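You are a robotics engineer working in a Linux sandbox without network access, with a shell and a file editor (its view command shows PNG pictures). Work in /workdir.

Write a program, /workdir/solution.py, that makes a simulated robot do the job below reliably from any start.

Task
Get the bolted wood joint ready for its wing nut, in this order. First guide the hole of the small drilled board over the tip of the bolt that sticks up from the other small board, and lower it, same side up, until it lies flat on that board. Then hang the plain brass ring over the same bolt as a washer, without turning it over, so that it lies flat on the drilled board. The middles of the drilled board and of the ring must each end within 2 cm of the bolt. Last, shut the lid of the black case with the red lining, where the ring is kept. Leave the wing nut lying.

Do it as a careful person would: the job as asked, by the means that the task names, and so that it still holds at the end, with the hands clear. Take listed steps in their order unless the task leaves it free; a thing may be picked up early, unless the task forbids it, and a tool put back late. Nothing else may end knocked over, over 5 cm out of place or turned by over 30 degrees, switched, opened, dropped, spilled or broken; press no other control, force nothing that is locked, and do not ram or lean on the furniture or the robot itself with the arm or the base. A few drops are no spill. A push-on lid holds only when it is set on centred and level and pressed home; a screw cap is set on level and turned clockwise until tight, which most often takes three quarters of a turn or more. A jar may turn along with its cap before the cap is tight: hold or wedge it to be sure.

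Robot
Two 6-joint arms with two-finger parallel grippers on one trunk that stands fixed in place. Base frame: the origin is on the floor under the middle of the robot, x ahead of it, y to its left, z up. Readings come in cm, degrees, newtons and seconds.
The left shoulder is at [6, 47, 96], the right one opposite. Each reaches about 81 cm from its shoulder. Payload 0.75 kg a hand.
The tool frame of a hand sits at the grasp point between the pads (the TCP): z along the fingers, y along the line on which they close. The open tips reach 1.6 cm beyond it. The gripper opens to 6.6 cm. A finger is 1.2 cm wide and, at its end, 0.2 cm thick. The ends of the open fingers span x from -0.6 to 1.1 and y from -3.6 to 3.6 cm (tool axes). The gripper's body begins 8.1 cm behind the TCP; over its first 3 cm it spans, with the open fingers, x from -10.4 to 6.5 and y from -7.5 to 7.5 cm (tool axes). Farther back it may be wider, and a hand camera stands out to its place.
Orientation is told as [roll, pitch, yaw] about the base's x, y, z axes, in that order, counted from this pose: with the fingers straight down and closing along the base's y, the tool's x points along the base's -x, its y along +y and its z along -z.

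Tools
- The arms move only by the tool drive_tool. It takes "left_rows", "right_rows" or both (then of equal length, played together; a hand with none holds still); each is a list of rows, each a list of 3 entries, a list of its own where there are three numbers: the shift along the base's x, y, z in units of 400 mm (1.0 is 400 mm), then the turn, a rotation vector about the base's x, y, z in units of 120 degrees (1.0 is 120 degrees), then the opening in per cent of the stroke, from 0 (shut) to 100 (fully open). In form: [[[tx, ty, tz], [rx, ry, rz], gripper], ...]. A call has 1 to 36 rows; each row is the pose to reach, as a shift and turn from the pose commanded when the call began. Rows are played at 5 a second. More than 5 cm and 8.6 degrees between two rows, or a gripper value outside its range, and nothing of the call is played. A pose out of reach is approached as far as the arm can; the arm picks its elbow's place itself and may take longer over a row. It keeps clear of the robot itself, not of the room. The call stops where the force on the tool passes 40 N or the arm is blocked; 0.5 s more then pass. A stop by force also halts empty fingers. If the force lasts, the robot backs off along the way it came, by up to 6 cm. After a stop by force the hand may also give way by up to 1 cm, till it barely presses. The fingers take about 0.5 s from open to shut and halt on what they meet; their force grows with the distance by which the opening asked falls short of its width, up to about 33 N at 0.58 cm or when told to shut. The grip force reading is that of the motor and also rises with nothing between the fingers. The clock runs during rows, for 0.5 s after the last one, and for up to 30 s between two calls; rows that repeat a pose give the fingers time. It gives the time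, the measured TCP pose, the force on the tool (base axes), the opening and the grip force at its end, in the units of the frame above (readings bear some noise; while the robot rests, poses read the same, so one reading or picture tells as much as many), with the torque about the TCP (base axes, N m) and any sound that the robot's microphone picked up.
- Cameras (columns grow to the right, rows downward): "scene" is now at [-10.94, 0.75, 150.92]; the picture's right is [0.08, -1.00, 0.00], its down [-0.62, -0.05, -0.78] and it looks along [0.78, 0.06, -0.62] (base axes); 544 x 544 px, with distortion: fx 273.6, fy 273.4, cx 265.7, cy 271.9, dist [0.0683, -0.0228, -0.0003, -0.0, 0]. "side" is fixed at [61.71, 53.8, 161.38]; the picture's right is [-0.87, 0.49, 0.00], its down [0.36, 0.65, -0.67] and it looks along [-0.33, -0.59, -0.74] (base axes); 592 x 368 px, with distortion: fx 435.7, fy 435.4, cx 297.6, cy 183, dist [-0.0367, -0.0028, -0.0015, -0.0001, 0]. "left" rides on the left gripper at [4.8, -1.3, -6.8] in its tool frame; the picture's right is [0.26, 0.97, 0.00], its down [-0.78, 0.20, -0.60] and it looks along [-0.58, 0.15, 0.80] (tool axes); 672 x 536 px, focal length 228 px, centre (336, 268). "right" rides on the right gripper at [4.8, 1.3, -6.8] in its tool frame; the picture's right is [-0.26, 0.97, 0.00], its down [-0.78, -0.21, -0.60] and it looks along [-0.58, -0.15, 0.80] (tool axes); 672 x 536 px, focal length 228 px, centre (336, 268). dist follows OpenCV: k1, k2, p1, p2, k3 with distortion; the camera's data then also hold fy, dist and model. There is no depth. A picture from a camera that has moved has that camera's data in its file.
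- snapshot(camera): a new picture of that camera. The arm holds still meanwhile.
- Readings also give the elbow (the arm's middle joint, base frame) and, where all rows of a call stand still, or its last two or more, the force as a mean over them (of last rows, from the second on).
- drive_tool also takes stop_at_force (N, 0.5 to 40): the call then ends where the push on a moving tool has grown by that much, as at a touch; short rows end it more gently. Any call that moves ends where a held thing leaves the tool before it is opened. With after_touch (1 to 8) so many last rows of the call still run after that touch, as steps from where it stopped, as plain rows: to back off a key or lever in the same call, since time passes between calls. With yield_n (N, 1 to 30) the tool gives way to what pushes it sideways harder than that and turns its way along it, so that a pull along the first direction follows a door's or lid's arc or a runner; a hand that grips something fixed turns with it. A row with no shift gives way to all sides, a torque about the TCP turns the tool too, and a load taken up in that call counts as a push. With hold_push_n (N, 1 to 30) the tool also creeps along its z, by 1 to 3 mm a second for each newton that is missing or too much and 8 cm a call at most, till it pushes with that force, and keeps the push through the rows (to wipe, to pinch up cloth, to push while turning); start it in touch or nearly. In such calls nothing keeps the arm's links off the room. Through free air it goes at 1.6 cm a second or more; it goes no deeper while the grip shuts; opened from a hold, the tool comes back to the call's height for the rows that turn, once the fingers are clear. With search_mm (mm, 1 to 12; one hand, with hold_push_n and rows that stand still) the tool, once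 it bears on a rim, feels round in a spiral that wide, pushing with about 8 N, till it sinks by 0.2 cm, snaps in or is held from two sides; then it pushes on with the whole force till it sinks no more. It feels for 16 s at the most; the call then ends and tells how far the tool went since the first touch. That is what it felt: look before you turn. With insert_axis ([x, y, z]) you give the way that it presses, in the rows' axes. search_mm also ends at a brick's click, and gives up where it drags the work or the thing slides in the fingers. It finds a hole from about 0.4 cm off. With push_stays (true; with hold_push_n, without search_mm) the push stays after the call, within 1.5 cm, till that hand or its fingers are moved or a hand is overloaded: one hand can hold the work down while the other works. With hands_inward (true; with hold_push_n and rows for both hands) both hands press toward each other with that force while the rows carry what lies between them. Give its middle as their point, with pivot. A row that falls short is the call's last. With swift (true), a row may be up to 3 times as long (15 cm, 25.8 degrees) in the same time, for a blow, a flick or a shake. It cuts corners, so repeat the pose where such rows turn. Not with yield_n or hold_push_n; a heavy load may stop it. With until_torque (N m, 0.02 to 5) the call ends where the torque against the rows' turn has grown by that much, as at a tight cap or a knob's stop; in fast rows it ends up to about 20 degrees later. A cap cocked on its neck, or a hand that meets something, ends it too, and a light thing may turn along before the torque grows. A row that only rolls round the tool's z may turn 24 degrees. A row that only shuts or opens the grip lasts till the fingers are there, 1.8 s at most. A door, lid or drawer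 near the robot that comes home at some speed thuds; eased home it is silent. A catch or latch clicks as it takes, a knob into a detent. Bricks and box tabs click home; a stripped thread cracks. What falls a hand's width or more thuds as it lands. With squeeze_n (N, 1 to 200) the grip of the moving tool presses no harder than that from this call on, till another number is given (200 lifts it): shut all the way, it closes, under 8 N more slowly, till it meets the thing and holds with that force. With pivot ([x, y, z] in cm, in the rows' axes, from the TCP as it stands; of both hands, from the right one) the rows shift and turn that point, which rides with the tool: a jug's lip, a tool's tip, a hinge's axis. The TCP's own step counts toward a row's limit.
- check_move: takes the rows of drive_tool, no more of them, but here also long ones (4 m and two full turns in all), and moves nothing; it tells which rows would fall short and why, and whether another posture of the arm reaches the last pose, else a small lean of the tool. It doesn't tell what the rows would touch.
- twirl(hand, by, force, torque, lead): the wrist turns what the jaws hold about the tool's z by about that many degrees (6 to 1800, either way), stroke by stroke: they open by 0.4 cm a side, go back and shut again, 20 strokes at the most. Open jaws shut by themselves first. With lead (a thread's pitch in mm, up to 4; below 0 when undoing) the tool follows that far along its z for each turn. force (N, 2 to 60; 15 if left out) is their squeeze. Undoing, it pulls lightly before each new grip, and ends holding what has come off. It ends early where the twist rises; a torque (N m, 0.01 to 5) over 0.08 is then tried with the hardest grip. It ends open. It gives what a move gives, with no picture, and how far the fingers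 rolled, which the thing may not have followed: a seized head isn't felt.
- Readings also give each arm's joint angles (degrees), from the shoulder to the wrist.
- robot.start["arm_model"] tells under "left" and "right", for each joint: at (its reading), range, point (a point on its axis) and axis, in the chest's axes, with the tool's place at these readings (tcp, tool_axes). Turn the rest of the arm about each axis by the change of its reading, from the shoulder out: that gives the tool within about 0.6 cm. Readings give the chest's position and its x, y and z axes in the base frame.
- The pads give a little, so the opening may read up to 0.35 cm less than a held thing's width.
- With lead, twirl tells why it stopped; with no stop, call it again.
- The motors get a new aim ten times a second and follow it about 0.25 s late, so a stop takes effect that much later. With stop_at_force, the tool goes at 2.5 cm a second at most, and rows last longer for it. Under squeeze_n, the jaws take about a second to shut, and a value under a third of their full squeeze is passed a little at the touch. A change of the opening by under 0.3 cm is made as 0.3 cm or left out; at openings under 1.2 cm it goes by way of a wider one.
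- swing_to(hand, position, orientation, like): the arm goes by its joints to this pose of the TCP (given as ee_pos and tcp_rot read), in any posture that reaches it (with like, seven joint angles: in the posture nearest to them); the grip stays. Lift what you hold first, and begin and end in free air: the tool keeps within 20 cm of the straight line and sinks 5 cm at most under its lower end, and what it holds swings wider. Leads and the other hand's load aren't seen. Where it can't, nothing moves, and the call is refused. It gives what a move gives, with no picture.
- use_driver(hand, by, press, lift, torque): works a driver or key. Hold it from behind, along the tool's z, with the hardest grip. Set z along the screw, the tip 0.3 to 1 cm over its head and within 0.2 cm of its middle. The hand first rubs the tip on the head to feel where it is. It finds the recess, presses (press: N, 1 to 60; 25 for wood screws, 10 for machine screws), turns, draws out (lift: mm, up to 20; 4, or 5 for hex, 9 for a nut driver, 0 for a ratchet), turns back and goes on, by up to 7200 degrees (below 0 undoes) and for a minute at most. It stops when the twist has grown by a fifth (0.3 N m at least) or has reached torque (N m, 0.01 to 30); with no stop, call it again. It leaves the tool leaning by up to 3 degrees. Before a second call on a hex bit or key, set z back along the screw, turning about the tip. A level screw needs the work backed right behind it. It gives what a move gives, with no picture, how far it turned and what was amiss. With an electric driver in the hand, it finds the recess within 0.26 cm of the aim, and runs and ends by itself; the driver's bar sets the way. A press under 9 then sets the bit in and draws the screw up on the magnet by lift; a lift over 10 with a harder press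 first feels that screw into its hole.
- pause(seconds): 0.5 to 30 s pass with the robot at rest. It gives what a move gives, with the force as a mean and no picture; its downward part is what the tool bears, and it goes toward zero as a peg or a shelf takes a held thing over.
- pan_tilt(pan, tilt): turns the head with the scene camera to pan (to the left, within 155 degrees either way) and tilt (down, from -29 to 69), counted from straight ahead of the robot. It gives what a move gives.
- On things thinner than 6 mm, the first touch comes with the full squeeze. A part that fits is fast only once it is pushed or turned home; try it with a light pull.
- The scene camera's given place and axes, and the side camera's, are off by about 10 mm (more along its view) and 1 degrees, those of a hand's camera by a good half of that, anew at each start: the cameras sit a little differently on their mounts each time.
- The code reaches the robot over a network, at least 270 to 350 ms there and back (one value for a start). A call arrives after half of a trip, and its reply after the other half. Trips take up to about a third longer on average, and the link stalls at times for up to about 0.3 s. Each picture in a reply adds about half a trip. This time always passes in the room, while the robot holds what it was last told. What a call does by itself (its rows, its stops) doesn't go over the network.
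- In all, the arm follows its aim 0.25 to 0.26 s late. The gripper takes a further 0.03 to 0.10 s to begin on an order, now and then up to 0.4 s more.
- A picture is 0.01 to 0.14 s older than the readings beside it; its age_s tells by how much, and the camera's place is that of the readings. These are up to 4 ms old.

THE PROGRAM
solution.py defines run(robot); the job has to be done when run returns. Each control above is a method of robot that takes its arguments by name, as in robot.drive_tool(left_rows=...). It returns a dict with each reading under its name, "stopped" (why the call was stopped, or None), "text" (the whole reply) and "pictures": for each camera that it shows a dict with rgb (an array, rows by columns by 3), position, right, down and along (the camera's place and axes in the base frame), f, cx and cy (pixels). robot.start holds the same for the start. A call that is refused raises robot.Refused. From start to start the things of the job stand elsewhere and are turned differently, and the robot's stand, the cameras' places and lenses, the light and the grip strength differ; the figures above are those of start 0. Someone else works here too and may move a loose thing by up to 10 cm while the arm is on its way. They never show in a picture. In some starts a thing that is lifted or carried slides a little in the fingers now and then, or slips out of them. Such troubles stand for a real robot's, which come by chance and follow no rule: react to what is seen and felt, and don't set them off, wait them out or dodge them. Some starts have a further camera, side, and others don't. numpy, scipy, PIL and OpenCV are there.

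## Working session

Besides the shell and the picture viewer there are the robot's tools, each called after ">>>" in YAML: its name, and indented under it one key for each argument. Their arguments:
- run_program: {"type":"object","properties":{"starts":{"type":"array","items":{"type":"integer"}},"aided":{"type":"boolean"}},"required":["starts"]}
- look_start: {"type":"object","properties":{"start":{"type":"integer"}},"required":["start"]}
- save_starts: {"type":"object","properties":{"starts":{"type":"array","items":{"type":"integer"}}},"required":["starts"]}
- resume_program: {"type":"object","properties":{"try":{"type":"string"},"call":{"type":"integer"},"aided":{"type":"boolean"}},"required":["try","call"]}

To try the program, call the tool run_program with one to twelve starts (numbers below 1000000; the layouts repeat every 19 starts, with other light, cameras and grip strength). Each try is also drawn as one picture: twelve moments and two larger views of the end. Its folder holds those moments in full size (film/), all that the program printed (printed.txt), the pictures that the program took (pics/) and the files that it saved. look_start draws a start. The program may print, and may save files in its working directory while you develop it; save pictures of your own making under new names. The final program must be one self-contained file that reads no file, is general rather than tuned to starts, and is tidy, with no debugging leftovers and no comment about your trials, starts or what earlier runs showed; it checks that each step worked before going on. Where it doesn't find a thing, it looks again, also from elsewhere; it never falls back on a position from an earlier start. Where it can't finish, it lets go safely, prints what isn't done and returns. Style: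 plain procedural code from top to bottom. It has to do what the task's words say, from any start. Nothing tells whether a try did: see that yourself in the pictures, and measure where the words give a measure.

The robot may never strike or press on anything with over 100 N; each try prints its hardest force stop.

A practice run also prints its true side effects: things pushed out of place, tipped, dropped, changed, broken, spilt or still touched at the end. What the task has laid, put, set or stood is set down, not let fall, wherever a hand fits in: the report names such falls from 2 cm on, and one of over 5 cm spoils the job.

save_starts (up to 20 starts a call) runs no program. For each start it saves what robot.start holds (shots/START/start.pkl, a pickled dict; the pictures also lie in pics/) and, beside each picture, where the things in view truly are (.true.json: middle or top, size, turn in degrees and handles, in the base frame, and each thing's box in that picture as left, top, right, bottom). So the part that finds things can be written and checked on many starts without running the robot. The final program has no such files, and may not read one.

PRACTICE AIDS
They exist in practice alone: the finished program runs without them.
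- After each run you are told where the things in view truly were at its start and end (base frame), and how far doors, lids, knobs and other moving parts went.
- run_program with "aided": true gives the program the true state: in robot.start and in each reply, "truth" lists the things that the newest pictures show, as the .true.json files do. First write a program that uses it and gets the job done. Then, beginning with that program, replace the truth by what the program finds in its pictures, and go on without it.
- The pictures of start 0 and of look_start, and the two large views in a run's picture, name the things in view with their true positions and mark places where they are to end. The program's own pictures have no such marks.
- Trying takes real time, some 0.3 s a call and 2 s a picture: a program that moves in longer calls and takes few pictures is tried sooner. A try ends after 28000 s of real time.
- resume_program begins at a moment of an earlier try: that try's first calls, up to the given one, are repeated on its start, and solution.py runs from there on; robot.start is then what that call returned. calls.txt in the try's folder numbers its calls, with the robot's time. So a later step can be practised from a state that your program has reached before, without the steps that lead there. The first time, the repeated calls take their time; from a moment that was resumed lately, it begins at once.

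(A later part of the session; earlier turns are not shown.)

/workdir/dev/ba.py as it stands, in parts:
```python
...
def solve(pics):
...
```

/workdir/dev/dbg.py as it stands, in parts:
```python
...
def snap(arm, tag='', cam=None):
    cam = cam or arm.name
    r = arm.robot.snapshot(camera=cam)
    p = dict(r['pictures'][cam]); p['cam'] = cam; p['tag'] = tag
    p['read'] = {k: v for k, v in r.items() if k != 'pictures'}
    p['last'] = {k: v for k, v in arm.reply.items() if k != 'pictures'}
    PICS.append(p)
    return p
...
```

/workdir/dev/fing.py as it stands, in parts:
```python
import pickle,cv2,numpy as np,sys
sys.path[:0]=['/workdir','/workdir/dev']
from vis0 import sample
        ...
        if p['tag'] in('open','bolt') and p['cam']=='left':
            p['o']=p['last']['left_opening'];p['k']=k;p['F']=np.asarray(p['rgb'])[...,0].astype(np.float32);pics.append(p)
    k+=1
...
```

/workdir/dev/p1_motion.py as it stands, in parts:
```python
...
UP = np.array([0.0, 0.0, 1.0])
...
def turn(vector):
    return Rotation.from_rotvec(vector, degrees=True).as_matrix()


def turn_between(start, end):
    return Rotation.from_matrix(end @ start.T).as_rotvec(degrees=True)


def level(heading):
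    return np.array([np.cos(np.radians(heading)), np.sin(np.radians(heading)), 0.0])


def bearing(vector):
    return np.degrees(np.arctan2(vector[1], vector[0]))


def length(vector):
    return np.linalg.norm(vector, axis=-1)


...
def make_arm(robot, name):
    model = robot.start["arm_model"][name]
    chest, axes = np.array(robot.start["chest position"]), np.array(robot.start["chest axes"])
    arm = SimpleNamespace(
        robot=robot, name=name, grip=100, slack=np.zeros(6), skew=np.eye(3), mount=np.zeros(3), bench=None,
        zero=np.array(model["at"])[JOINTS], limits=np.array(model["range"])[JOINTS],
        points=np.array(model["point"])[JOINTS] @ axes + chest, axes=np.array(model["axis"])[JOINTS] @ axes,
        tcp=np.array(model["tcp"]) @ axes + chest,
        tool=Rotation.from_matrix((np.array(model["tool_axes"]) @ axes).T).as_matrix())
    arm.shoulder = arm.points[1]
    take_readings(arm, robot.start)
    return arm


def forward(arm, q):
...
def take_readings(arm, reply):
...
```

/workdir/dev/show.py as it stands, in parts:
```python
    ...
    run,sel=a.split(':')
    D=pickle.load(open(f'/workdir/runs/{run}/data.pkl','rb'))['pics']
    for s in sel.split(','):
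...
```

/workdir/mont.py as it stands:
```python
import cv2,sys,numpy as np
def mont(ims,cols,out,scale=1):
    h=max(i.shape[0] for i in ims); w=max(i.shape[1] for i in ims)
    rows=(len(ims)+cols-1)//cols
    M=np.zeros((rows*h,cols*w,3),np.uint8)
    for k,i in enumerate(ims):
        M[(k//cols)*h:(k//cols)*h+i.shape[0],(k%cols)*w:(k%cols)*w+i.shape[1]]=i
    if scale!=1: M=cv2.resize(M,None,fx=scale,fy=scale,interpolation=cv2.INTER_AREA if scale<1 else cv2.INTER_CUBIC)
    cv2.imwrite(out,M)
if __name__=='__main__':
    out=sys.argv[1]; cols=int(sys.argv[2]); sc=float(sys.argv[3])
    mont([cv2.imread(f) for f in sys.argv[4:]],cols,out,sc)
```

View /workdir/v/a.png

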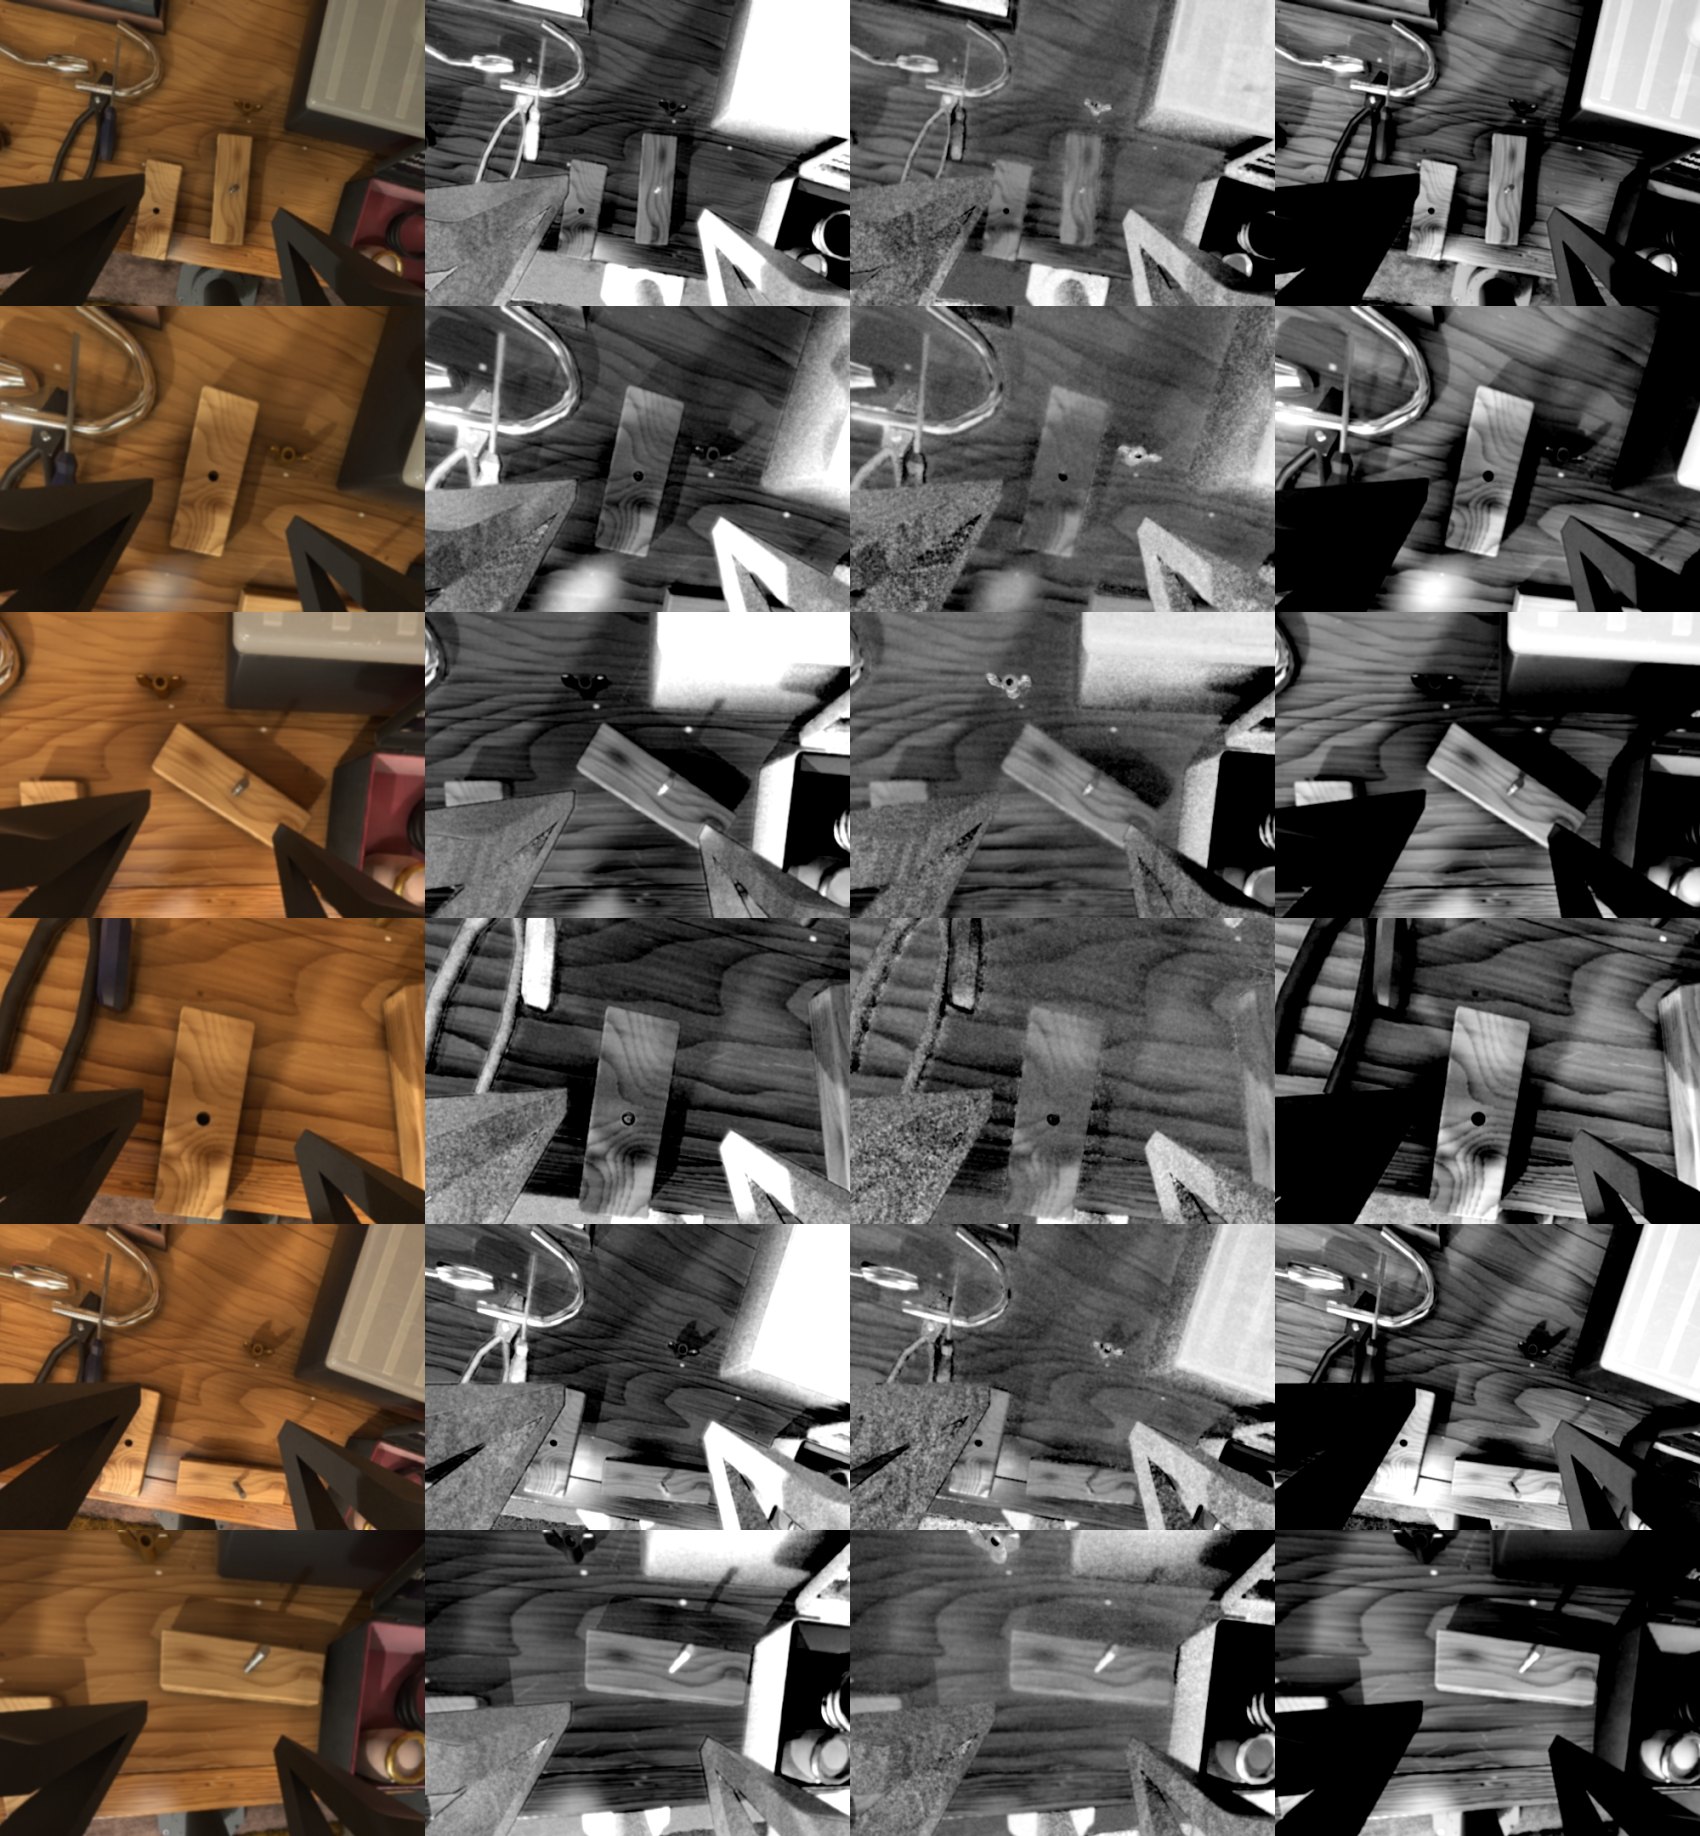

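```bash
cd /workdir && cat > dev/p2_vision.py <<'E'


# ---------------------------------------------------------------- pictures

def pose(at, axes):
    return SimpleNamespace(at=np.array(at, float), axes=np.array(axes, float))


def camera_pose(picture):
    axes = np.transpose([picture["right"], picture["down"], picture["along"]])
    return pose(picture["position"], Rotation.from_matrix(axes).as_matrix())


def look(arm):
    return make_view(arm, arm.robot.snapshot(camera=arm.name)["pictures"][arm.name])


def make_view(arm, picture):
    """A hand camera's picture with its corrected pose, the hand's pose and the colour maps."""
    given = camera_pose(picture)
    tool = given.axes @ arm.eye.axes.T
    hand = pose(given.at - tool @ arm.eye.at, arm.skew @ tool)
    view = pose(hand.at + hand.axes @ arm.lens.at, hand.axes @ arm.lens.axes)
    view.hand, view.f, view.centre = hand, picture["f"], np.array([picture["cx"], picture["cy"]]) - 0.5
    view.rgb = np.asarray(picture["rgb"], np.float32)
    red, green, blue = np.moveaxis(cv2.GaussianBlur(view.rgb, (0, 0), 1.0) + 3, -1, 0)
    view.wood = (red > 55) & (green > 0.48 * red) & (green < 0.88 * red) & (blue < 0.76 * green) & (blue > 0.3 * green)
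    view.lining = (red > 25) & (green < 0.46 * red) & (blue > 0.85 * green)
    view.brass = (red > 45) & (green > 0.55 * red) & (blue < 0.55 * green)
    view.pale = np.maximum(view.rgb @ np.float32([-0.42, 1, 0.2]), 0) + 4
    view.steel = 100 * blue / red
    view.open = np.ones(red.shape, np.float32)
    for side in (-1, 1):
        cover = project(view, hand.at + finger_corners(side, arm.opening, 7.0) @ hand.axes.T)
        hull = cv2.convexHull(cover.round().astype(np.int32))
        cv2.fillConvexPoly(view.open, hull, np.nan)
        cv2.polylines(view.open, [hull], True, np.nan, 5)
    return view


def project(view, points):
    seen = (points - view.at) @ view.axes
    return view.f * seen[..., :2] / np.maximum(seen[..., 2:], 0.1) + view.centre


def on_plane(view, pixels, height):
    flat = (np.asarray(pixels, float) - view.centre) / view.f
    rays = flat @ view.axes[:, :2].T + view.axes[:, 2]
    return view.at + rays * (height - view.at[2]) / np.minimum(rays[..., 2:], -1e-3)


def sample(image, pixels):
    """Picture values at pixels; not a number outside the picture."""
    grid = pixels.astype(np.float32).reshape(len(pixels), -1, 2)
    values = cv2.remap(np.asarray(image, np.float32), grid, None, cv2.INTER_LINEAR, borderValue=(np.nan,) * 3)
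    return values.reshape(pixels.shape[:-1] + image.shape[2:])


def from_above(view, image, middle, heading, size, cell):
    """The picture as a square map of the level plane through middle, its columns running along heading."""
    steps = np.arange(-size / 2, size / 2 + cell / 2, cell)
    places = middle + steps[None, :, None] * level(heading) + steps[:, None, None] * level(heading + 90)
    return sample(image, project(view, places)), places


# ---------------------------------------------------------------- outlines

def straight(start, end, outward, count):
    """An edge as rows of a point, half a step along the edge and the outward direction."""
    start, half = np.array(start, float), (np.array(end, float) - start) / (2 * count)
    return np.array([[start + (2 * i + 1) * half, half, outward] for i in range(count)])


def circle(radius, height, count):
    out = np.array([level(angle) for angle in np.arange(count) * 360 / count])
    return np.stack([radius * out + height * UP, np.cross(UP, out) * radius * 2 / count, out], 1)


def rectangle(long, wide, height=0.0):
    a, b = long / 2, wide / 2
    sides = [straight([0.4 - a, s * b, height], [a - 0.4, s * b, height], [0, s, 0], 12) for s in (-1, 1)]
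    ends = [straight([s * a, 0.4 - b, height], [s * a, b - 0.4, height], [s, 0, 0], 6) for s in (-1, 1)]
    return np.vstack(sides + ends)


def finger_corners(side, opening, back):
    """Tool coordinates of a fingertip's upper and lower corner and of its two outline edges farther back."""
    upper, lower = np.array([0.76, side * opening / 2, 1.6]), np.array([-0.26, side * opening / 2, 1.6])
    return np.array([upper + back * np.array([0.206, side * 0.435, -1]), upper, lower,
                     lower + back * np.array([-0.335, side * 0.087, -1])])


def find_edges(view, image, inside, outline, reach):
    """Where the image falls off across an outline: pixels, normals, and which of them are found and in view."""
    pixels = project(view, outline[:, 0])
    along = project(view, outline[:, 0] + outline[:, 1]) - pixels
    across = along[:, ::-1] * [-1, 1] / np.maximum(length(along), 1e-6)[:, None]
    across *= np.sign(np.sum((project(view, outline[:, 0] + 0.1 * outline[:, 2]) - pixels) * across, 1))[:, None]
    offsets = np.arange(-reach - 3.5, reach + 3.6, 0.5)
    lines = pixels[:, None] + offsets[:, None] * across[:, None]
    profile = sample(image, lines[:, :, None] + np.linspace(-1, 1, 7)[:, None] * along[:, None, None]).mean(2)
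    fall = np.nan_to_num(-6 * gaussian_filter1d(profile, 1.8, order=1, truncate=3))
    allowed = sample(inside, lines - 2.5 * across[:, None]) > 0.5
    best = (fall * allowed * np.exp(-0.5 * (offsets / reach) ** 2))[:, 7:-7].argmax(1) + 7
    rows = np.arange(len(pixels))
    before, peak, after = (fall[rows, best + k] for k in (-1, 0, 1))
    shift = offsets[best] + 0.25 * np.clip((before - after) / np.minimum(before - 2 * peak + after, -1e-6), -2, 2)
    found = allowed[rows, best] & (peak > 0.07 * np.nan_to_num(profile[rows, best - 4]))
    shown = np.isfinite(profile[:, len(offsets) // 2 - 5:len(offsets) // 2 + 6]).all(1)
    return pixels + shift[:, None] * across, across, found & shown, shown


def fit(view, guess, parts, give, reaches=(8, 5, 3, 2)):
    """Moves a pose, within give (cm, degrees), till its outlines lie on edges; parts(eye) lists the outlines."""
    def placed(x):
        return pose(guess.at + x[:3], turn(x[3:]) @ guess.axes)

    def misfit(x, points, pixels, across):
        thing = placed(x)
        return np.r_[np.sum((project(view, thing.at + points @ thing.axes.T) - pixels) * across, 1), 0.5 * x / give]

    x = np.zeros(6)
    for reach in reaches:
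        thing, columns = placed(x), []
        for number, (image, inside, outline) in enumerate(parts((view.at - thing.at) @ thing.axes)):
            world = outline @ thing.axes.T + [thing.at, 0 * UP, 0 * UP]
            columns.append((outline[:, 0], *find_edges(view, image, inside, world, reach), [number] * len(outline)))
        points, pixels, across, found, shown, part = (np.concatenate(column) for column in zip(*columns))
        for _ in range(4):
            error = misfit(x, points, pixels, across)
            slope = np.transpose([misfit(x + step, points, pixels, across) - error for step in 1e-4 * np.eye(6)]) / 1e-4
            weight = np.r_[found / (1 + (error[:-6] / (0.25 * reach)) ** 2), np.ones(6)]
            x = x - np.linalg.solve(slope.T * weight @ slope, slope.T @ (weight * error))
    thing = placed(x)
    agrees = found & (np.abs(misfit(x, points, pixels, across)[:-6]) < 1.3)
    thing.shown = [shown[part == k].mean() for k in np.unique(part)]
    thing.match = [agrees[part == k].sum() / max(shown[part == k].sum(), 1) for k in np.unique(part)]
    thing.spread = 0.5 * np.sqrt(np.diag(np.linalg.inv(slope.T * weight @ slope)))
    thing.dbg = pixels, agrees, found  # DEV
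    return thing


def find_lens(arm, views):
    """Measures how the camera really sits on the hand from the outlines of the open fingers."""
    view = views[-1]
    red = np.max([cv2.GaussianBlur(each.rgb[..., 0], (0, 0), 0.6) for each in views], 0)
    dark = 160 - np.minimum(red, 140)
    edges = []
    for side in (-1, 1):
        a, b, c, d = finger_corners(side, arm.opening, 3.0)
        edges += [straight(a, b, [1, 0, 0.5], 9), straight(b, c, [0, -side, 0], 4), straight(c, d, [0, -side, 0], 9)]
    outline = np.vstack(edges)
    steps = np.arange(-2.4, 2.41, 0.15)
    shifts = np.stack(np.meshgrid(steps, steps, steps[::2]), -1).reshape(-1, 1, 3)
    within, beyond = (sample(dark, project(view, view.hand.at + (shifts[part] + outline[:, 0] + k * outline[:, 2]) @ view.hand.axes.T))
                      for k in (-0.17, 0.17) for part in [slice(None)])
    best = shifts[np.nan_to_num(np.clip(within - beyond, -40, 40)).sum(1).argmax(), 0]
    hand = fit(view, pose(view.hand.at + view.hand.axes @ best, view.hand.axes), lambda eye: [(dark, red < 95, outline)],
               [1, 1, 1, 0.3, 0.3, 0.3])
    arm.lens = pose((view.at - hand.at) @ hand.axes, hand.axes.T @ view.axes)
    return hand
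E
python - <<'E'
s=open('/workdir/dev/p1_motion.py').read()
s=s.replace("skew=np.eye(3), mount=np.zeros(3), bench=None","skew=np.eye(3), bench=80.0")
s=s.replace("""    take_readings(arm, robot.start)
    return arm""","""    take_readings(arm, robot.start)
    camera = camera_pose(robot.start["pictures"][name])
    arm.eye = arm.lens = pose((camera.at - arm.p) @ arm.R, arm.R.T @ camera.axes)
    return arm""")
open('/workdir/dev/p1_motion.py','w').write(s)
E
cat > dev/off.py <<'E'
"""offline helpers"""
import pickle,sys,glob,cv2,numpy as np,types
sys.path[:0]=['/workdir','/workdir/dev']
from mont import mont
np.set_printoptions(precision=2,suppress=True,linewidth=220)
S=types.ModuleType('S')
exec(compile(''.join(open(f).read() for f in sorted(glob.glob('/workdir/dev/p[0-9]_*.py'))),'sol','exec'),S.__dict__)
def load(run):
    D=pickle.load(open(f'/workdir/runs/{run}/data.pkl','rb')); st=D['start']
    if 'pictures' not in st:
        st['pictures']=pickle.load(open(f"/workdir/shots/{run.split('start')[1]}/start.pkl",'rb'))['pictures']
    arm=S.make_arm(types.SimpleNamespace(start=st),'left')
    return arm,[p for p in D['pics'] if p['cam']=='left']
def view(arm,p):
    arm.opening=p['last']['left_opening']
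    for k,v in p.get('state',{}).items(): setattr(arm,k,v)
    return S.make_view(arm,p)
def truth(p,n):
    t=[t for t in p['read'].get('truth',[]) if t['name']==n]
    return (np.array(t[0]['centre']),t[0]['yaw']) if t else (None,None)
def draw(v,things,box=None,k=1,txt='',gamma=1):
    im=(255*(v.rgb[...,::-1]/255)**gamma).astype(np.uint8); x0=y0=0
    if box is not None:
        x0,y0,w,h=[int(a) for a in box]; im=cv2.warpAffine(im,np.float32([[1,0,-x0],[0,1,-y0]]),(w,h))
    im=cv2.resize(im,None,fx=k,fy=k,interpolation=cv2.INTER_CUBIC)
    for t in things:
        if t is None: continue
        for q,a,f in zip(*t.dbg):
            if np.all(np.abs(q)<5000): cv2.circle(im,tuple((((q-[x0,y0]+.5)*k-.5)*16).round().astype(int)),20,(0,255,0) if a else (0,255,255) if f else (0,0,255),-1,cv2.LINE_AA,4)
    cv2.putText(im,txt,(4,16),0,.5,(255,255,255),1)
    return im
RUNS=[r.split('/')[-1] for r in sorted(glob.glob('/workdir/runs/00[35]_*'))]
E
cat > dev/t1.py <<'E'
from off import *
ims=[]
for run in RUNS:
    arm,P=load(run); V=[view(arm,p) for p in P[:3]]
    h=S.find_lens(arm,V); l1=arm.lens
    tip=lambda l:(np.array([-.26,0,1.6])-l.at)@l.axes
    arm.lens=arm.eye; V2=[view(arm,p) for p in P[3:6]]; h2=S.find_lens(arm,V2)
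    print(run,arm.eye.at,l1.at-arm.eye.at,S.turn_between(arm.eye.axes,l1.axes),np.array(h.match),'| repeat',tip(l1)-tip(arm.lens))
    ims.append(draw(V[-1],[h],(170,150,340,220),1.4))
mont(ims,4,'/workdir/v/a.png')
E
cd dev && time python t1.py
```

```text
003_start0 [ 4.84 -1.33 -6.75] [-0.95  0.03  1.4 ] [ 0.43  0.18 -0.25] [1.] | repeat [-0.01  0.01 -0.01]
003_start3 [ 4.86 -1.17 -6.78] [-0.26  0.09 -0.11] [ 0.17  0.03 -0.39] [0.98] | repeat [-0.01  0.04 -0.07]
003_start5 [ 4.73 -1.2  -6.77] [-1.05 -0.1   0.36] [-0.14  0.02 -0.17] [1.] | repeat [ 0.    0.01 -0.02]
003_start9 [ 4.65 -1.22 -6.76] [-0.62  0.16  0.35] [ 0.05 -0.19 -0.51] [1.] | repeat [ 0.    0.01 -0.03]
005_start1 [ 4.73 -1.14 -6.77] [-0.68 -0.69  0.32] [-0.07  0.15 -0.04] [0.98] | repeat [-0.02  0.01 -0.02]
005_start15 [ 4.71 -1.12 -6.77] [-0.37 -0.32  0.45] [ 0.46  0.09 -0.79] [0.98] | repeat [ 0.    0.02 -0.03]
005_start17 [ 4.84 -1.15 -6.75] [ 0.13 -0.05 -0.22] [ 0.18  0.01 -0.42] [1.] | repeat [-0.    0.03 -0.04]
005_start2 [ 4.66 -1.33 -6.78] [0.27 0.68 0.14] [ 0.19 -0.19 -0.51] [1.] | repeat [-0.    0.   -0.01]
005_start4 [ 4.79 -1.38 -6.78] [-0.79  0.48  0.26] [-0.16 -0.2   0.15] [1.] | repeat [-0.    0.01 -0.02]
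005_start6 [ 4.47 -1.09 -6.43] [ 0.83 -0.73 -1.22] [ 0.06 -0.42 -0.11] [0.98] | repeat [-0.02  0.04 -0.09]
005_start7 [ 4.66 -1.13 -6.77] [ 0.1   0.09 -0.11] [-0.05 -0.12 -0.32] [1.] | repeat [ 0.   -0.   -0.01]
005_start8 [ 4.75 -1.13 -6.76] [0.44 0.33 0.34] [ 0.14  0.15 -0.44] [1.] | repeat [ 0.    0.   -0.01]
real	0m3.205s
user	0m3.026s
sys	0m0.442s
```

```bash
cd /workdir && python - <<'E'
s=open('/workdir/dev/p2_vision.py').read()
s=s.replace("dark = 160 - np.minimum(red, 140)","dark = 280 - red")
s=s.replace("""    within, beyond = (sample(dark, project(view, view.hand.at + (shifts[part] + outline[:, 0] + k * outline[:, 2]) @ view.hand.axes.T))
                      for k in (-0.17, 0.17) for part in [slice(None)])
""","""    within, beyond = (sample(dark, project(view, view.hand.at + (shifts + points) @ view.hand.axes.T))
                      for points in (outline[:, 0] - 0.17 * outline[:, 2], outline[:, 0] + 0.17 * outline[:, 2]))
""")
open('/workdir/dev/p2_vision.py','w').write(s)
E
cat > dev/p3_things.py <<'E'


# ---------------------------------------------------------------- the things of the job

DRILLED_LENGTH, BOLTED_LENGTH, BOARD_WIDTH, BOARD_THICKNESS = 14.0, 16.0, 5.0, 1.9
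HOLE_RADIUS, BOLT_RADIUS, BOLT_HEIGHT = 0.5, 0.4, 4.3
LYING = [1.5, 1.5, 1.0, 0.7, 0.7, 5]   # how far the first guess of a level thing's pose may be off


def board_guesses(view, long, height, count=5):
    """The poses at which a pale wooden rectangle of this length stands out best at this height."""
    cell = 0.25
    a, b = round(long / 2 / cell), round(BOARD_WIDTH / 2 / cell)
    middle = np.r_[on_plane(view, view.centre - [0, 90], height)[:2], height]
    size = np.clip(2.6 * (view.at[2] - height), 36, 64)
    maps = np.dstack([np.log(cv2.GaussianBlur(view.pale, (0, 0), 0.8)), view.wood, view.wood]) * view.open[..., None]
    found = []
    for heading in range(0, 180, 4):
        flat, places = from_above(view, maps, middle, heading, size, cell)
        score = -1.5 * cv2.blur(np.nan_to_num(1 - flat[..., 1]), (2 * a - 3, 2 * b - 3))
        for axis, reach, box, weight in ((0, b, (2 * a, 1), 0.3), (1, a, (1, 2 * b), 0.2)):
            for side in (-1, 1):
                within, beyond = np.roll(flat, side, axis), np.roll(flat, -2 * side, axis)
                step = np.nan_to_num(np.clip((within[..., 0] - beyond[..., 0]) / 0.25, -1, 1) * within[..., 1])
                score += weight * np.roll(cv2.blur(step, box), -side * reach, axis)
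        peaks = (score == cv2.dilate(score, np.ones((9, 9)))) & (score > 0.3)
        found += [(value, heading, place) for value, place in zip(score[peaks], places[peaks])]
    guesses = []
    for _, heading, place in sorted(found, key=lambda each: -each[0]):
        if all(length(place - other.at) > 1.2 for other in guesses):
            guesses.append(pose(place, turn(UP * heading)))
    return guesses[:count]


def board_outline(long, eye):
    """The top edges of a board, or the bottom edge where a side faces the eye."""
    outline = rectangle(long, BOARD_WIDTH)
    facing = np.sum((eye - outline[:, 0]) * outline[:, 2], 1) > 0
    lower = outline[facing] - [BOARD_THICKNESS * UP, 0 * UP, 0 * UP]
    return outline, lower


def bolt_outline(eye):
    """The far rim of the bolt's tip and the two sides of its shank."""
    rim = circle(BOLT_RADIUS, BOLT_HEIGHT, 16)
    aside = level(bearing(eye) + 90)
    parts = [rim[np.sum((eye - rim[:, 0]) * rim[:, 2], 1) < 0]]
    if length(eye[:2]) > 1.5:
        parts += [straight(s * BOLT_RADIUS * aside, s * BOLT_RADIUS * aside + BOLT_HEIGHT * UP, s * aside, 5) for s in (-1, 1)]
    return np.vstack(parts)


def fit_drilled(view, guess, give=LYING, reaches=(8, 5, 3, 2)):
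    pale, dark = view.pale * view.open, (300 - view.rgb[..., 0]) * view.open
    return fit(view, guess, lambda eye: [(pale, view.wood, board_outline(DRILLED_LENGTH, eye)[0]),
                                         (dark, dark > 0, circle(HOLE_RADIUS, 0, 12))], give, reaches)


def fit_bolted(view, guess, give=LYING, reaches=(8, 5, 3, 2)):
    pale, steel = view.pale * view.open, view.steel * view.open
    return fit(view, guess, lambda eye: [(pale, view.wood, board_outline(BOLTED_LENGTH, eye)[0]),
                                         (steel, steel > 0, bolt_outline(eye))], give, reaches)
E
cat > dev/t2.py <<'E'
from off import *
import time
ims=[]
for run in RUNS:
    arm,P=load(run); S.find_lens(arm,[view(arm,p) for p in P[:3]])
    for i,p in enumerate(P):
        if p['tag'] not in('survey','board','bolt'): continue
        v=view(arm,p); out=f'{run[4:]:8} {i:2} '; th=[]
        for name,long,fit in(('drilled board',14,S.fit_drilled),('board with bolt',16,S.fit_bolted)):
            c,yaw=truth(p,name)
            if c is None: out+=' '*60; continue
            G=S.board_guesses(v,long,81.9)
            k=[j for j,g in enumerate(G) if S.length(g.at[:2]-c[:2])<2.5]
            if not k: out+=f'{"MISS "+str(len(G)):60}'; continue
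            t=fit(v,G[k[0]],[1.5,1.5,1.5,3,3,5]); th.append(t)
            out+=f'{k[0]}/{len(G)} '+' '.join(f'{a:5.2f}' for a in t.at-[c[0],c[1],81.9])+' n'+' '.join(f'{a:4.1f}' for a in np.degrees(t.axes[:2,2]))+' m'+' '.join(f'{a:.2f}' for a in t.match)+' s'+' '.join(f'{a:.1f}' for a in t.shown)+' | '
        if run in sys.argv[1:]: print(out); ims.append(draw(v,th,(100,20,500,340),1,out[:12]))
        elif 'MISS' in out and len(sys.argv)==1: print(out)
if ims: mont(ims[:16],4,'/workdir/v/a.png')
E
cd dev && time python t2.py 003_start0 005_start4 005_start7 005_start8
```

```text
start0    0 MISS 5                                                      0/5 -1.12  0.46 -1.13 n-0.9  5.6 m1.00 0.47 s1.0 1.0 | 
start0    1 3/5 -1.68  0.12 -1.20 n 1.8  3.6 m1.00 0.00 s0.8 0.0 | 0/5 -0.95  0.47 -0.91 n-1.1  7.7 m1.00 0.50 s0.9 1.0 | 
start0    2 MISS 5                                                      0/5 -0.80  0.40 -0.70 n-0.1  7.0 m1.00 0.67 s1.0 1.0 | 
start0    3 0/5 -0.93  0.55 -0.88 n 2.6  2.6 m0.97 1.00 s1.0 1.0 | 0/5  0.05  0.80 -0.69 n 0.2  2.1 m0.97 0.39 s0.9 1.0 | 
start0    4 0/5 -0.45  0.68 -0.62 n 2.1  1.9 m0.94 1.00 s1.0 1.0 | 2/5  0.65  0.99 -0.27 n 0.6  1.8 m1.00 0.33 s0.9 0.3 | 
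start0   10 MISS 5                                                      0/5 -0.89  1.08 -0.01 n 2.3  2.1 m0.94 0.42 s0.9 1.0 | 
start0   11 MISS 5                                                      0/5 -0.68  0.55 -0.16 n-2.3  0.1 m0.50 0.50 s0.8 0.6 | 
start4    0 0/5  1.08 -0.34  0.30 n-2.2  1.5 m1.00 1.00 s0.9 1.0 | MISS 5                                                      
start4    1 4/5  0.90 -0.04 -0.14 n-1.4  0.2 m1.00 1.00 s0.5 0.8 | 0/5  0.38 -0.22 -0.59 n-6.1 -1.0 m1.00 0.67 s0.8 1.0 | 
start4    2 MISS 5                                                      0/5  0.60 -0.41 -0.59 n-3.4 -1.5 m0.94 0.63 s0.9 1.0 | 
start4    3 0/5  0.30 -1.07  0.29 n-1.6 -1.5 m1.00 1.00 s1.0 1.0 | 2/5 -0.73 -0.34  0.21 n-3.8  0.8 m0.91 0.80 s0.6 0.6 | 
start4    4 0/5 -0.15 -1.18  0.08 n-1.8 -1.8 m1.00 1.00 s1.0 1.0 | MISS 5                                                      
start4    5 MISS 5                                                      0/5 -0.02 -1.12  0.28 n-2.3 -0.1 m0.92 0.33 s1.0 1.0 | 
start7    0 1/5 -1.25 -1.11 -0.84 n 1.4  5.9 m1.00 1.00 s0.8 1.0 | 0/5 -1.04 -0.99 -0.44 n-3.3  6.5 m1.00 0.58 s1.0 1.0 | 
start7    1 MISS 5                                                      0/5 -0.74 -1.09 -0.49 n 3.4  0.7 m0.94 0.58 s1.0 1.0 | 
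start7    2 MISS 5                                                      0/5 -1.19 -0.81 -0.88 n 0.2  2.4 m0.97 0.84 s1.0 1.0 | 
start7    3 0/5 -0.85 -0.25 -0.50 n 2.2  3.1 m1.00 1.00 s1.0 1.0 | 1/5 -0.06 -0.41 -0.80 n-2.5  5.9 m0.86 0.61 s0.8 1.0 | 
start7    4 0/5 -0.68 -0.01 -0.37 n 1.4  3.5 m1.00 1.00 s1.0 1.0 | 0/5 -0.15  0.38  0.30 n 2.2  2.4 m0.92 0.50 s0.7 1.0 | 
start7    5 3/5 -0.99 -0.39 -0.71 n 1.9  4.3 m0.92 1.00 s0.7 0.6 | 0/5 -0.67 -0.24 -0.30 n-2.3  7.6 m0.94 0.40 s1.0 1.0 | 
start8    0 0/5 -0.42  1.03 -0.55 n 1.5 -0.6 m1.00 1.00 s1.0 1.0 | 0/5 -0.51  0.80 -1.35 n-1.0  2.4 m1.00 0.61 s0.9 1.0 | 
start8    1 0/5 -0.39  1.02 -0.46 n 1.4  1.1 m1.00 1.00 s1.0 1.0 | 0/5 -0.53  0.95 -0.78 n-1.7 -2.4 m1.00 0.50 s0.9 0.2 | 
start8    2 0/5 -0.28  1.12 -0.43 n 1.9  2.1 m1.00 1.00 s0.8 1.0 | 0/5 -0.41  1.04 -1.16 n-1.6  3.1 m1.00 0.37 s1.0 1.0 | 
start8    3 0/5 -0.01  0.95 -0.41 n 1.7  0.0 m1.00 1.00 s1.0 1.0 | 2/5 -0.10  0.77 -1.12 n-1.2  1.4 m0.97 0.61 s0.9 1.0 | 
start8    4 0/5  0.10  0.86 -0.37 n 1.1 -1.0 m1.00 1.00 s1.0 1.0 | MISS 5                                                      
start8    5 1/5 -0.01  1.13 -0.35 n 0.8  2.1 m1.00 0.00 s0.5 0.0 | 0/5 -0.00  0.94 -0.61 n 1.8 -0.0 m0.97 0.58 s1.0 1.0 | 
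real	0m32.415s
user	0m32.197s
sys	0m0.463s
```

View /workdir/v/a.png

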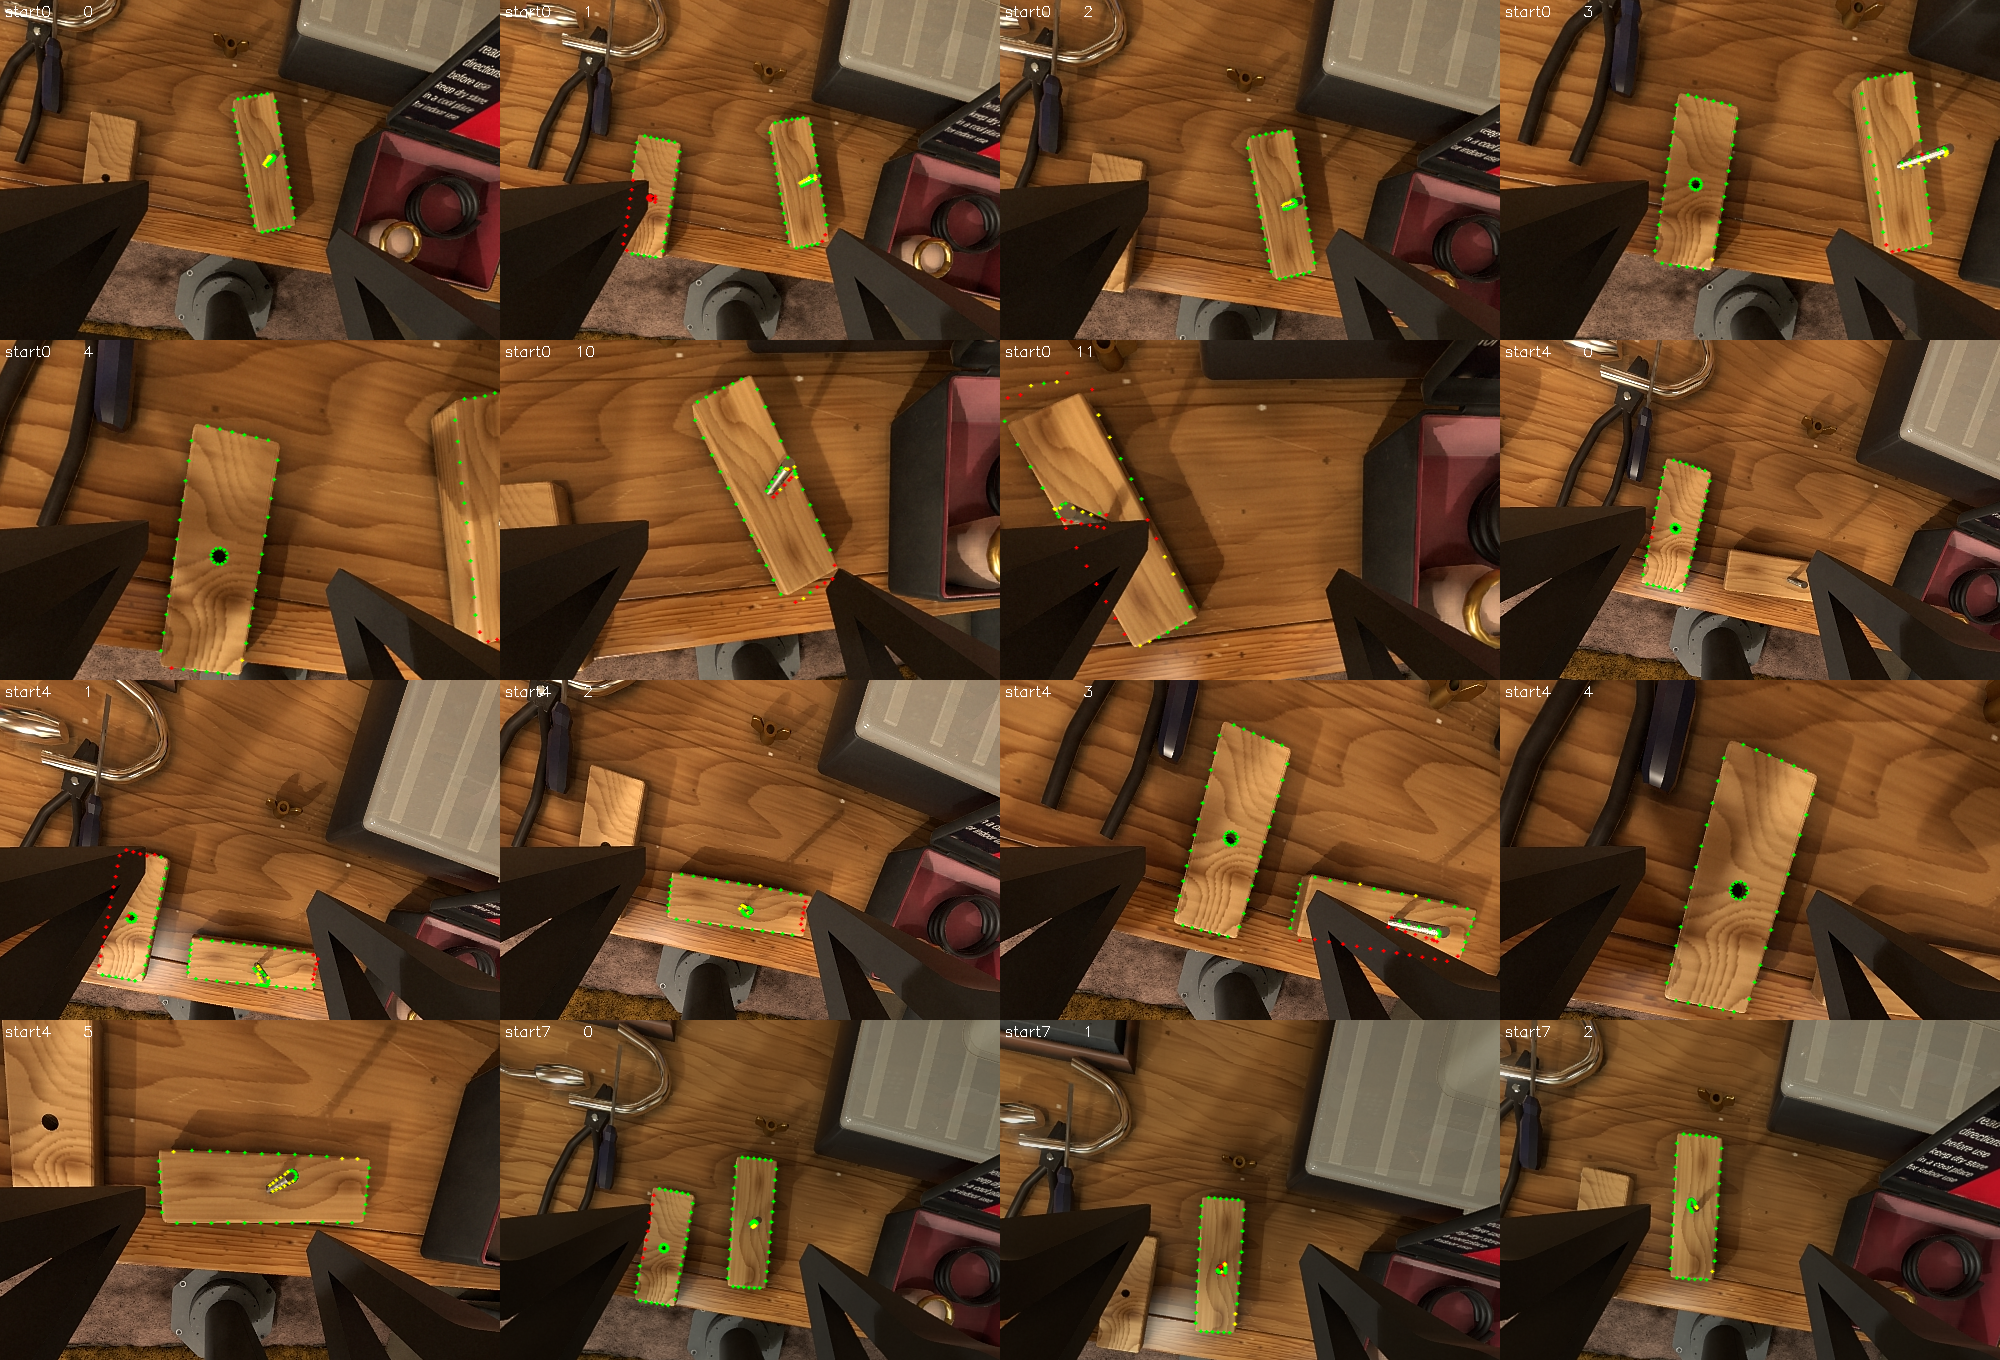

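```bash
cd /workdir && cat >> dev/p2_vision.py <<'E'


def track_grain(first, second, height):
    """Pixels of the same spots of wood grain in two views."""
    middle = np.r_[on_plane(first, first.centre - [0, 90], height)[:2], height]
    cell, maps, masks = (first.at[2] - height) / first.f, [], []
    for view in (first, second):
        grey = np.log(view.rgb.sum(2) + 10)
        grain = np.dstack([grey - cv2.GaussianBlur(grey, (0, 0), 4), view.wood, view.open])
        flat, places = from_above(view, grain, middle, 0, 400 * cell, cell)
        maps.append(np.clip(128 + 900 * np.nan_to_num(flat[..., 0]), 0, 255).astype(np.uint8))
        masks.append(cv2.erode(np.uint8(flat[..., 1] * flat[..., 2] > 0.5), np.ones((17, 17))))
    spots = cv2.goodFeaturesToTrack(maps[0], 400, 0.01, 8, mask=masks[0] & masks[1], blockSize=9)
    if spots is None:
        return np.zeros((2, 0, 2))
    moved = cv2.calcOpticalFlowPyrLK(maps[0], maps[1], spots, None, winSize=(19, 19), maxLevel=2)[0]
    back = cv2.calcOpticalFlowPyrLK(maps[1], maps[0], moved, None, winSize=(19, 19), maxLevel=2)[0]
    sure = length(back - spots)[:, 0] < 0.4
    return np.array([project(view, places[0, 0] + cell * np.c_[each[sure, 0], np.zeros(sure.sum())])
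                     for view, each in ((first, spots), (second, moved))])


def find_skew(arm, views):
    """Measures how the hand is really turned, and the bench's height, from how the grain shifts between views."""
    pairs = [(a, b, *track_grain(a, b, arm.bench)) for a, b in zip(views, views[1:] + views[:1])]

    def misfit(x):
        errors = [0.2 * x[:4], x[4:] * np.tile([8, 8, 8, 3, 3, 3], len(pairs))]
        for (a, b, here, there), wobble in zip(pairs, x[4:].reshape(-1, 6)):
            a = SimpleNamespace(at=a.at, axes=turn(x[:3]) @ a.axes, f=a.f, centre=a.centre)
            b = SimpleNamespace(at=b.at + wobble[:3], axes=turn(x[:3] + wobble[3:]) @ b.axes, f=b.f, centre=b.centre)
            errors.append((project(b, on_plane(a, here, arm.bench + x[3])) - there).ravel())
        return np.concatenate(errors)

    x = np.zeros(4 + 6 * len(pairs))
    for scale in (2.0, 0.7, 0.3):
        x = least_squares(misfit, x, loss="cauchy", f_scale=scale).x
    arm.skew, arm.bench = turn(x[:3]) @ arm.skew, arm.bench + x[3]
    arm.R = turn(x[:3]) @ arm.R
    return np.sum(np.abs(misfit(x)[len(x):]) < 0.5) // 2, len(misfit(x)) // 2
E
cat > dev/t3.py <<'E'
from off import *
for run in RUNS:
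    arm,P=load(run); S.find_lens(arm,[view(arm,p) for p in P[:3]])
    out=run[4:]
    for k in range(2):
        n=S.find_skew(arm,[view(arm,p) for p in P[:3]]); out+=f' {n} {S.turn_between(np.eye(3),arm.skew)} {arm.bench:.2f}'
    for i in (3,4):
        v=view(arm,P[i]); c,yaw=truth(P[i],'drilled board')
        G=[g for g in S.board_guesses(v,14,arm.bench+1.9) if S.length(g.at[:2]-c[:2])<2.5]
        if G: t=S.fit_drilled(v,G[0],[1.5,1.5,1.5,3,3,5]); out+=f' | {t.at-[c[0],c[1],1.9]} {np.degrees(t.axes[:2,2])} {(S.bearing(t.axes[:,0])-yaw)%180-90:.1f}'
    print(out)
E
cd dev && time python t3.py
```

```text
start0 (np.int64(519), 782) [ 1.34 -2.5  -1.91] 79.60 (np.int64(643), 838) [ 1.35 -2.39 -1.88] 79.66 | [-0.28  0.74 79.34] [0.39 1.49] 1.6 | [-0.14  0.81 79.45] [-0.27  0.62] 1.9
start3 (np.int64(437), 571) [-1.42 -0.38 -0.45] 80.16 (np.int64(458), 587) [-1.32 -0.2  -0.4 ] 80.10 | [ 0.22  0.4  79.83] [-0.01  1.21] -0.4 | [ 0.18  0.32 79.8 ] [-0.07 -0.47] -0.6
start5 (np.int64(605), 752) [ 1.28 -1.26  0.77] 79.96 (np.int64(629), 785) [ 1.25 -1.26  0.85] 80.01 | [-0.55  0.04 79.64] [0.9  0.51] 0.7 | [-0.46 -0.01 79.68] [ 0.48 -1.47] 0.8
start9 (np.int64(477), 702) [ 0.32 -2.   -0.74] 79.79 (np.int64(504), 729) [ 0.26 -2.01 -0.56] 79.80 | [ 0.05  0.55 79.59] [0.39 1.92] 0.5 | [ 0.13  0.59 79.62] [0.19 0.77] 0.7
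start1 (np.int64(253), 719) [ 0.56  2.08 -2.72] 80.40 (np.int64(485), 671) [ 0.54  2.03 -2.79] 80.36 | [-0.11 -0.32 79.95] [ 1.12 -0.77] -1.0 | [-1.4  -0.01 80.56] [-4.68 -0.73] -0.7
start15 (np.int64(362), 624) [ 1.2   1.6  -0.83] 79.97 (np.int64(339), 584) [ 1.15  1.72 -0.79] 80.00 | [-0.28 -0.49 79.99] [0.51 0.62] -0.8 | [-0.34 -0.53 80.3 ] [ 0.55 -6.94] -1.1
start17 (np.int64(67), 499) [ 3.55 -2.55 -1.88] 79.13 (np.int64(350), 536) [ 3.58 -2.47 -1.96] 79.25 | [-0.53  0.78 79.43] [-0.    0.56] 2.3 | [-0.48  0.83 79.45] [-1.03  0.8 ] 2.6
start2 (np.int64(404), 689) [-1.82 -0.29  2.23] 80.22 (np.int64(500), 706) [-1.89 -0.32  2.3 ] 80.21 | [ 0.31  0.   79.86] [0.46 0.44] -0.2 | [ 0.29 -0.07 80.07] [ 0.19 -4.75] -0.4
start4 (np.int64(179), 666) [-1.22  2.78  1.15] 80.50 (np.int64(502), 645) [-1.19  2.63  1.01] 80.42 | [-0.14 -1.2  80.09] [ 1.04 -0.49] -2.0 | [-0.37 -1.27 80.06] [ 0.85 -0.66] -2.4
start6 (np.int64(381), 520) [ 0.32  1.11 -0.39] 79.99 (np.int64(368), 496) [ 0.25  0.98 -0.56] 79.99 | [-0.21 -0.14 79.77] [0.47 0.11] -0.3 | [-0.28 -0.1  79.88] [1.06 0.25] -0.9
start7 (np.int64(337), 489) [ 3.15 -1.73 -1.1 ] 79.89 (np.int64(417), 561) [ 3.24 -1.5  -1.2 ] 79.93 | [-0.57  0.28 79.62] [0.76 0.45] 1.6 | [-0.54  0.29 79.63] [-0.08  0.57] 1.9
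start8 (np.int64(85), 669) [-0.43 -2.4  -0.73] 79.14 (np.int64(98), 689) [-0.69 -2.08 -0.2 ] 79.78 | [ 0.37  0.81 79.73] [-0.37  0.61] -0.2 | [ 0.28  0.8  79.67] [-0.95 -0.41] -0.2
real	0m10.859s
user	0m15.572s
sys	0m0.397s
```

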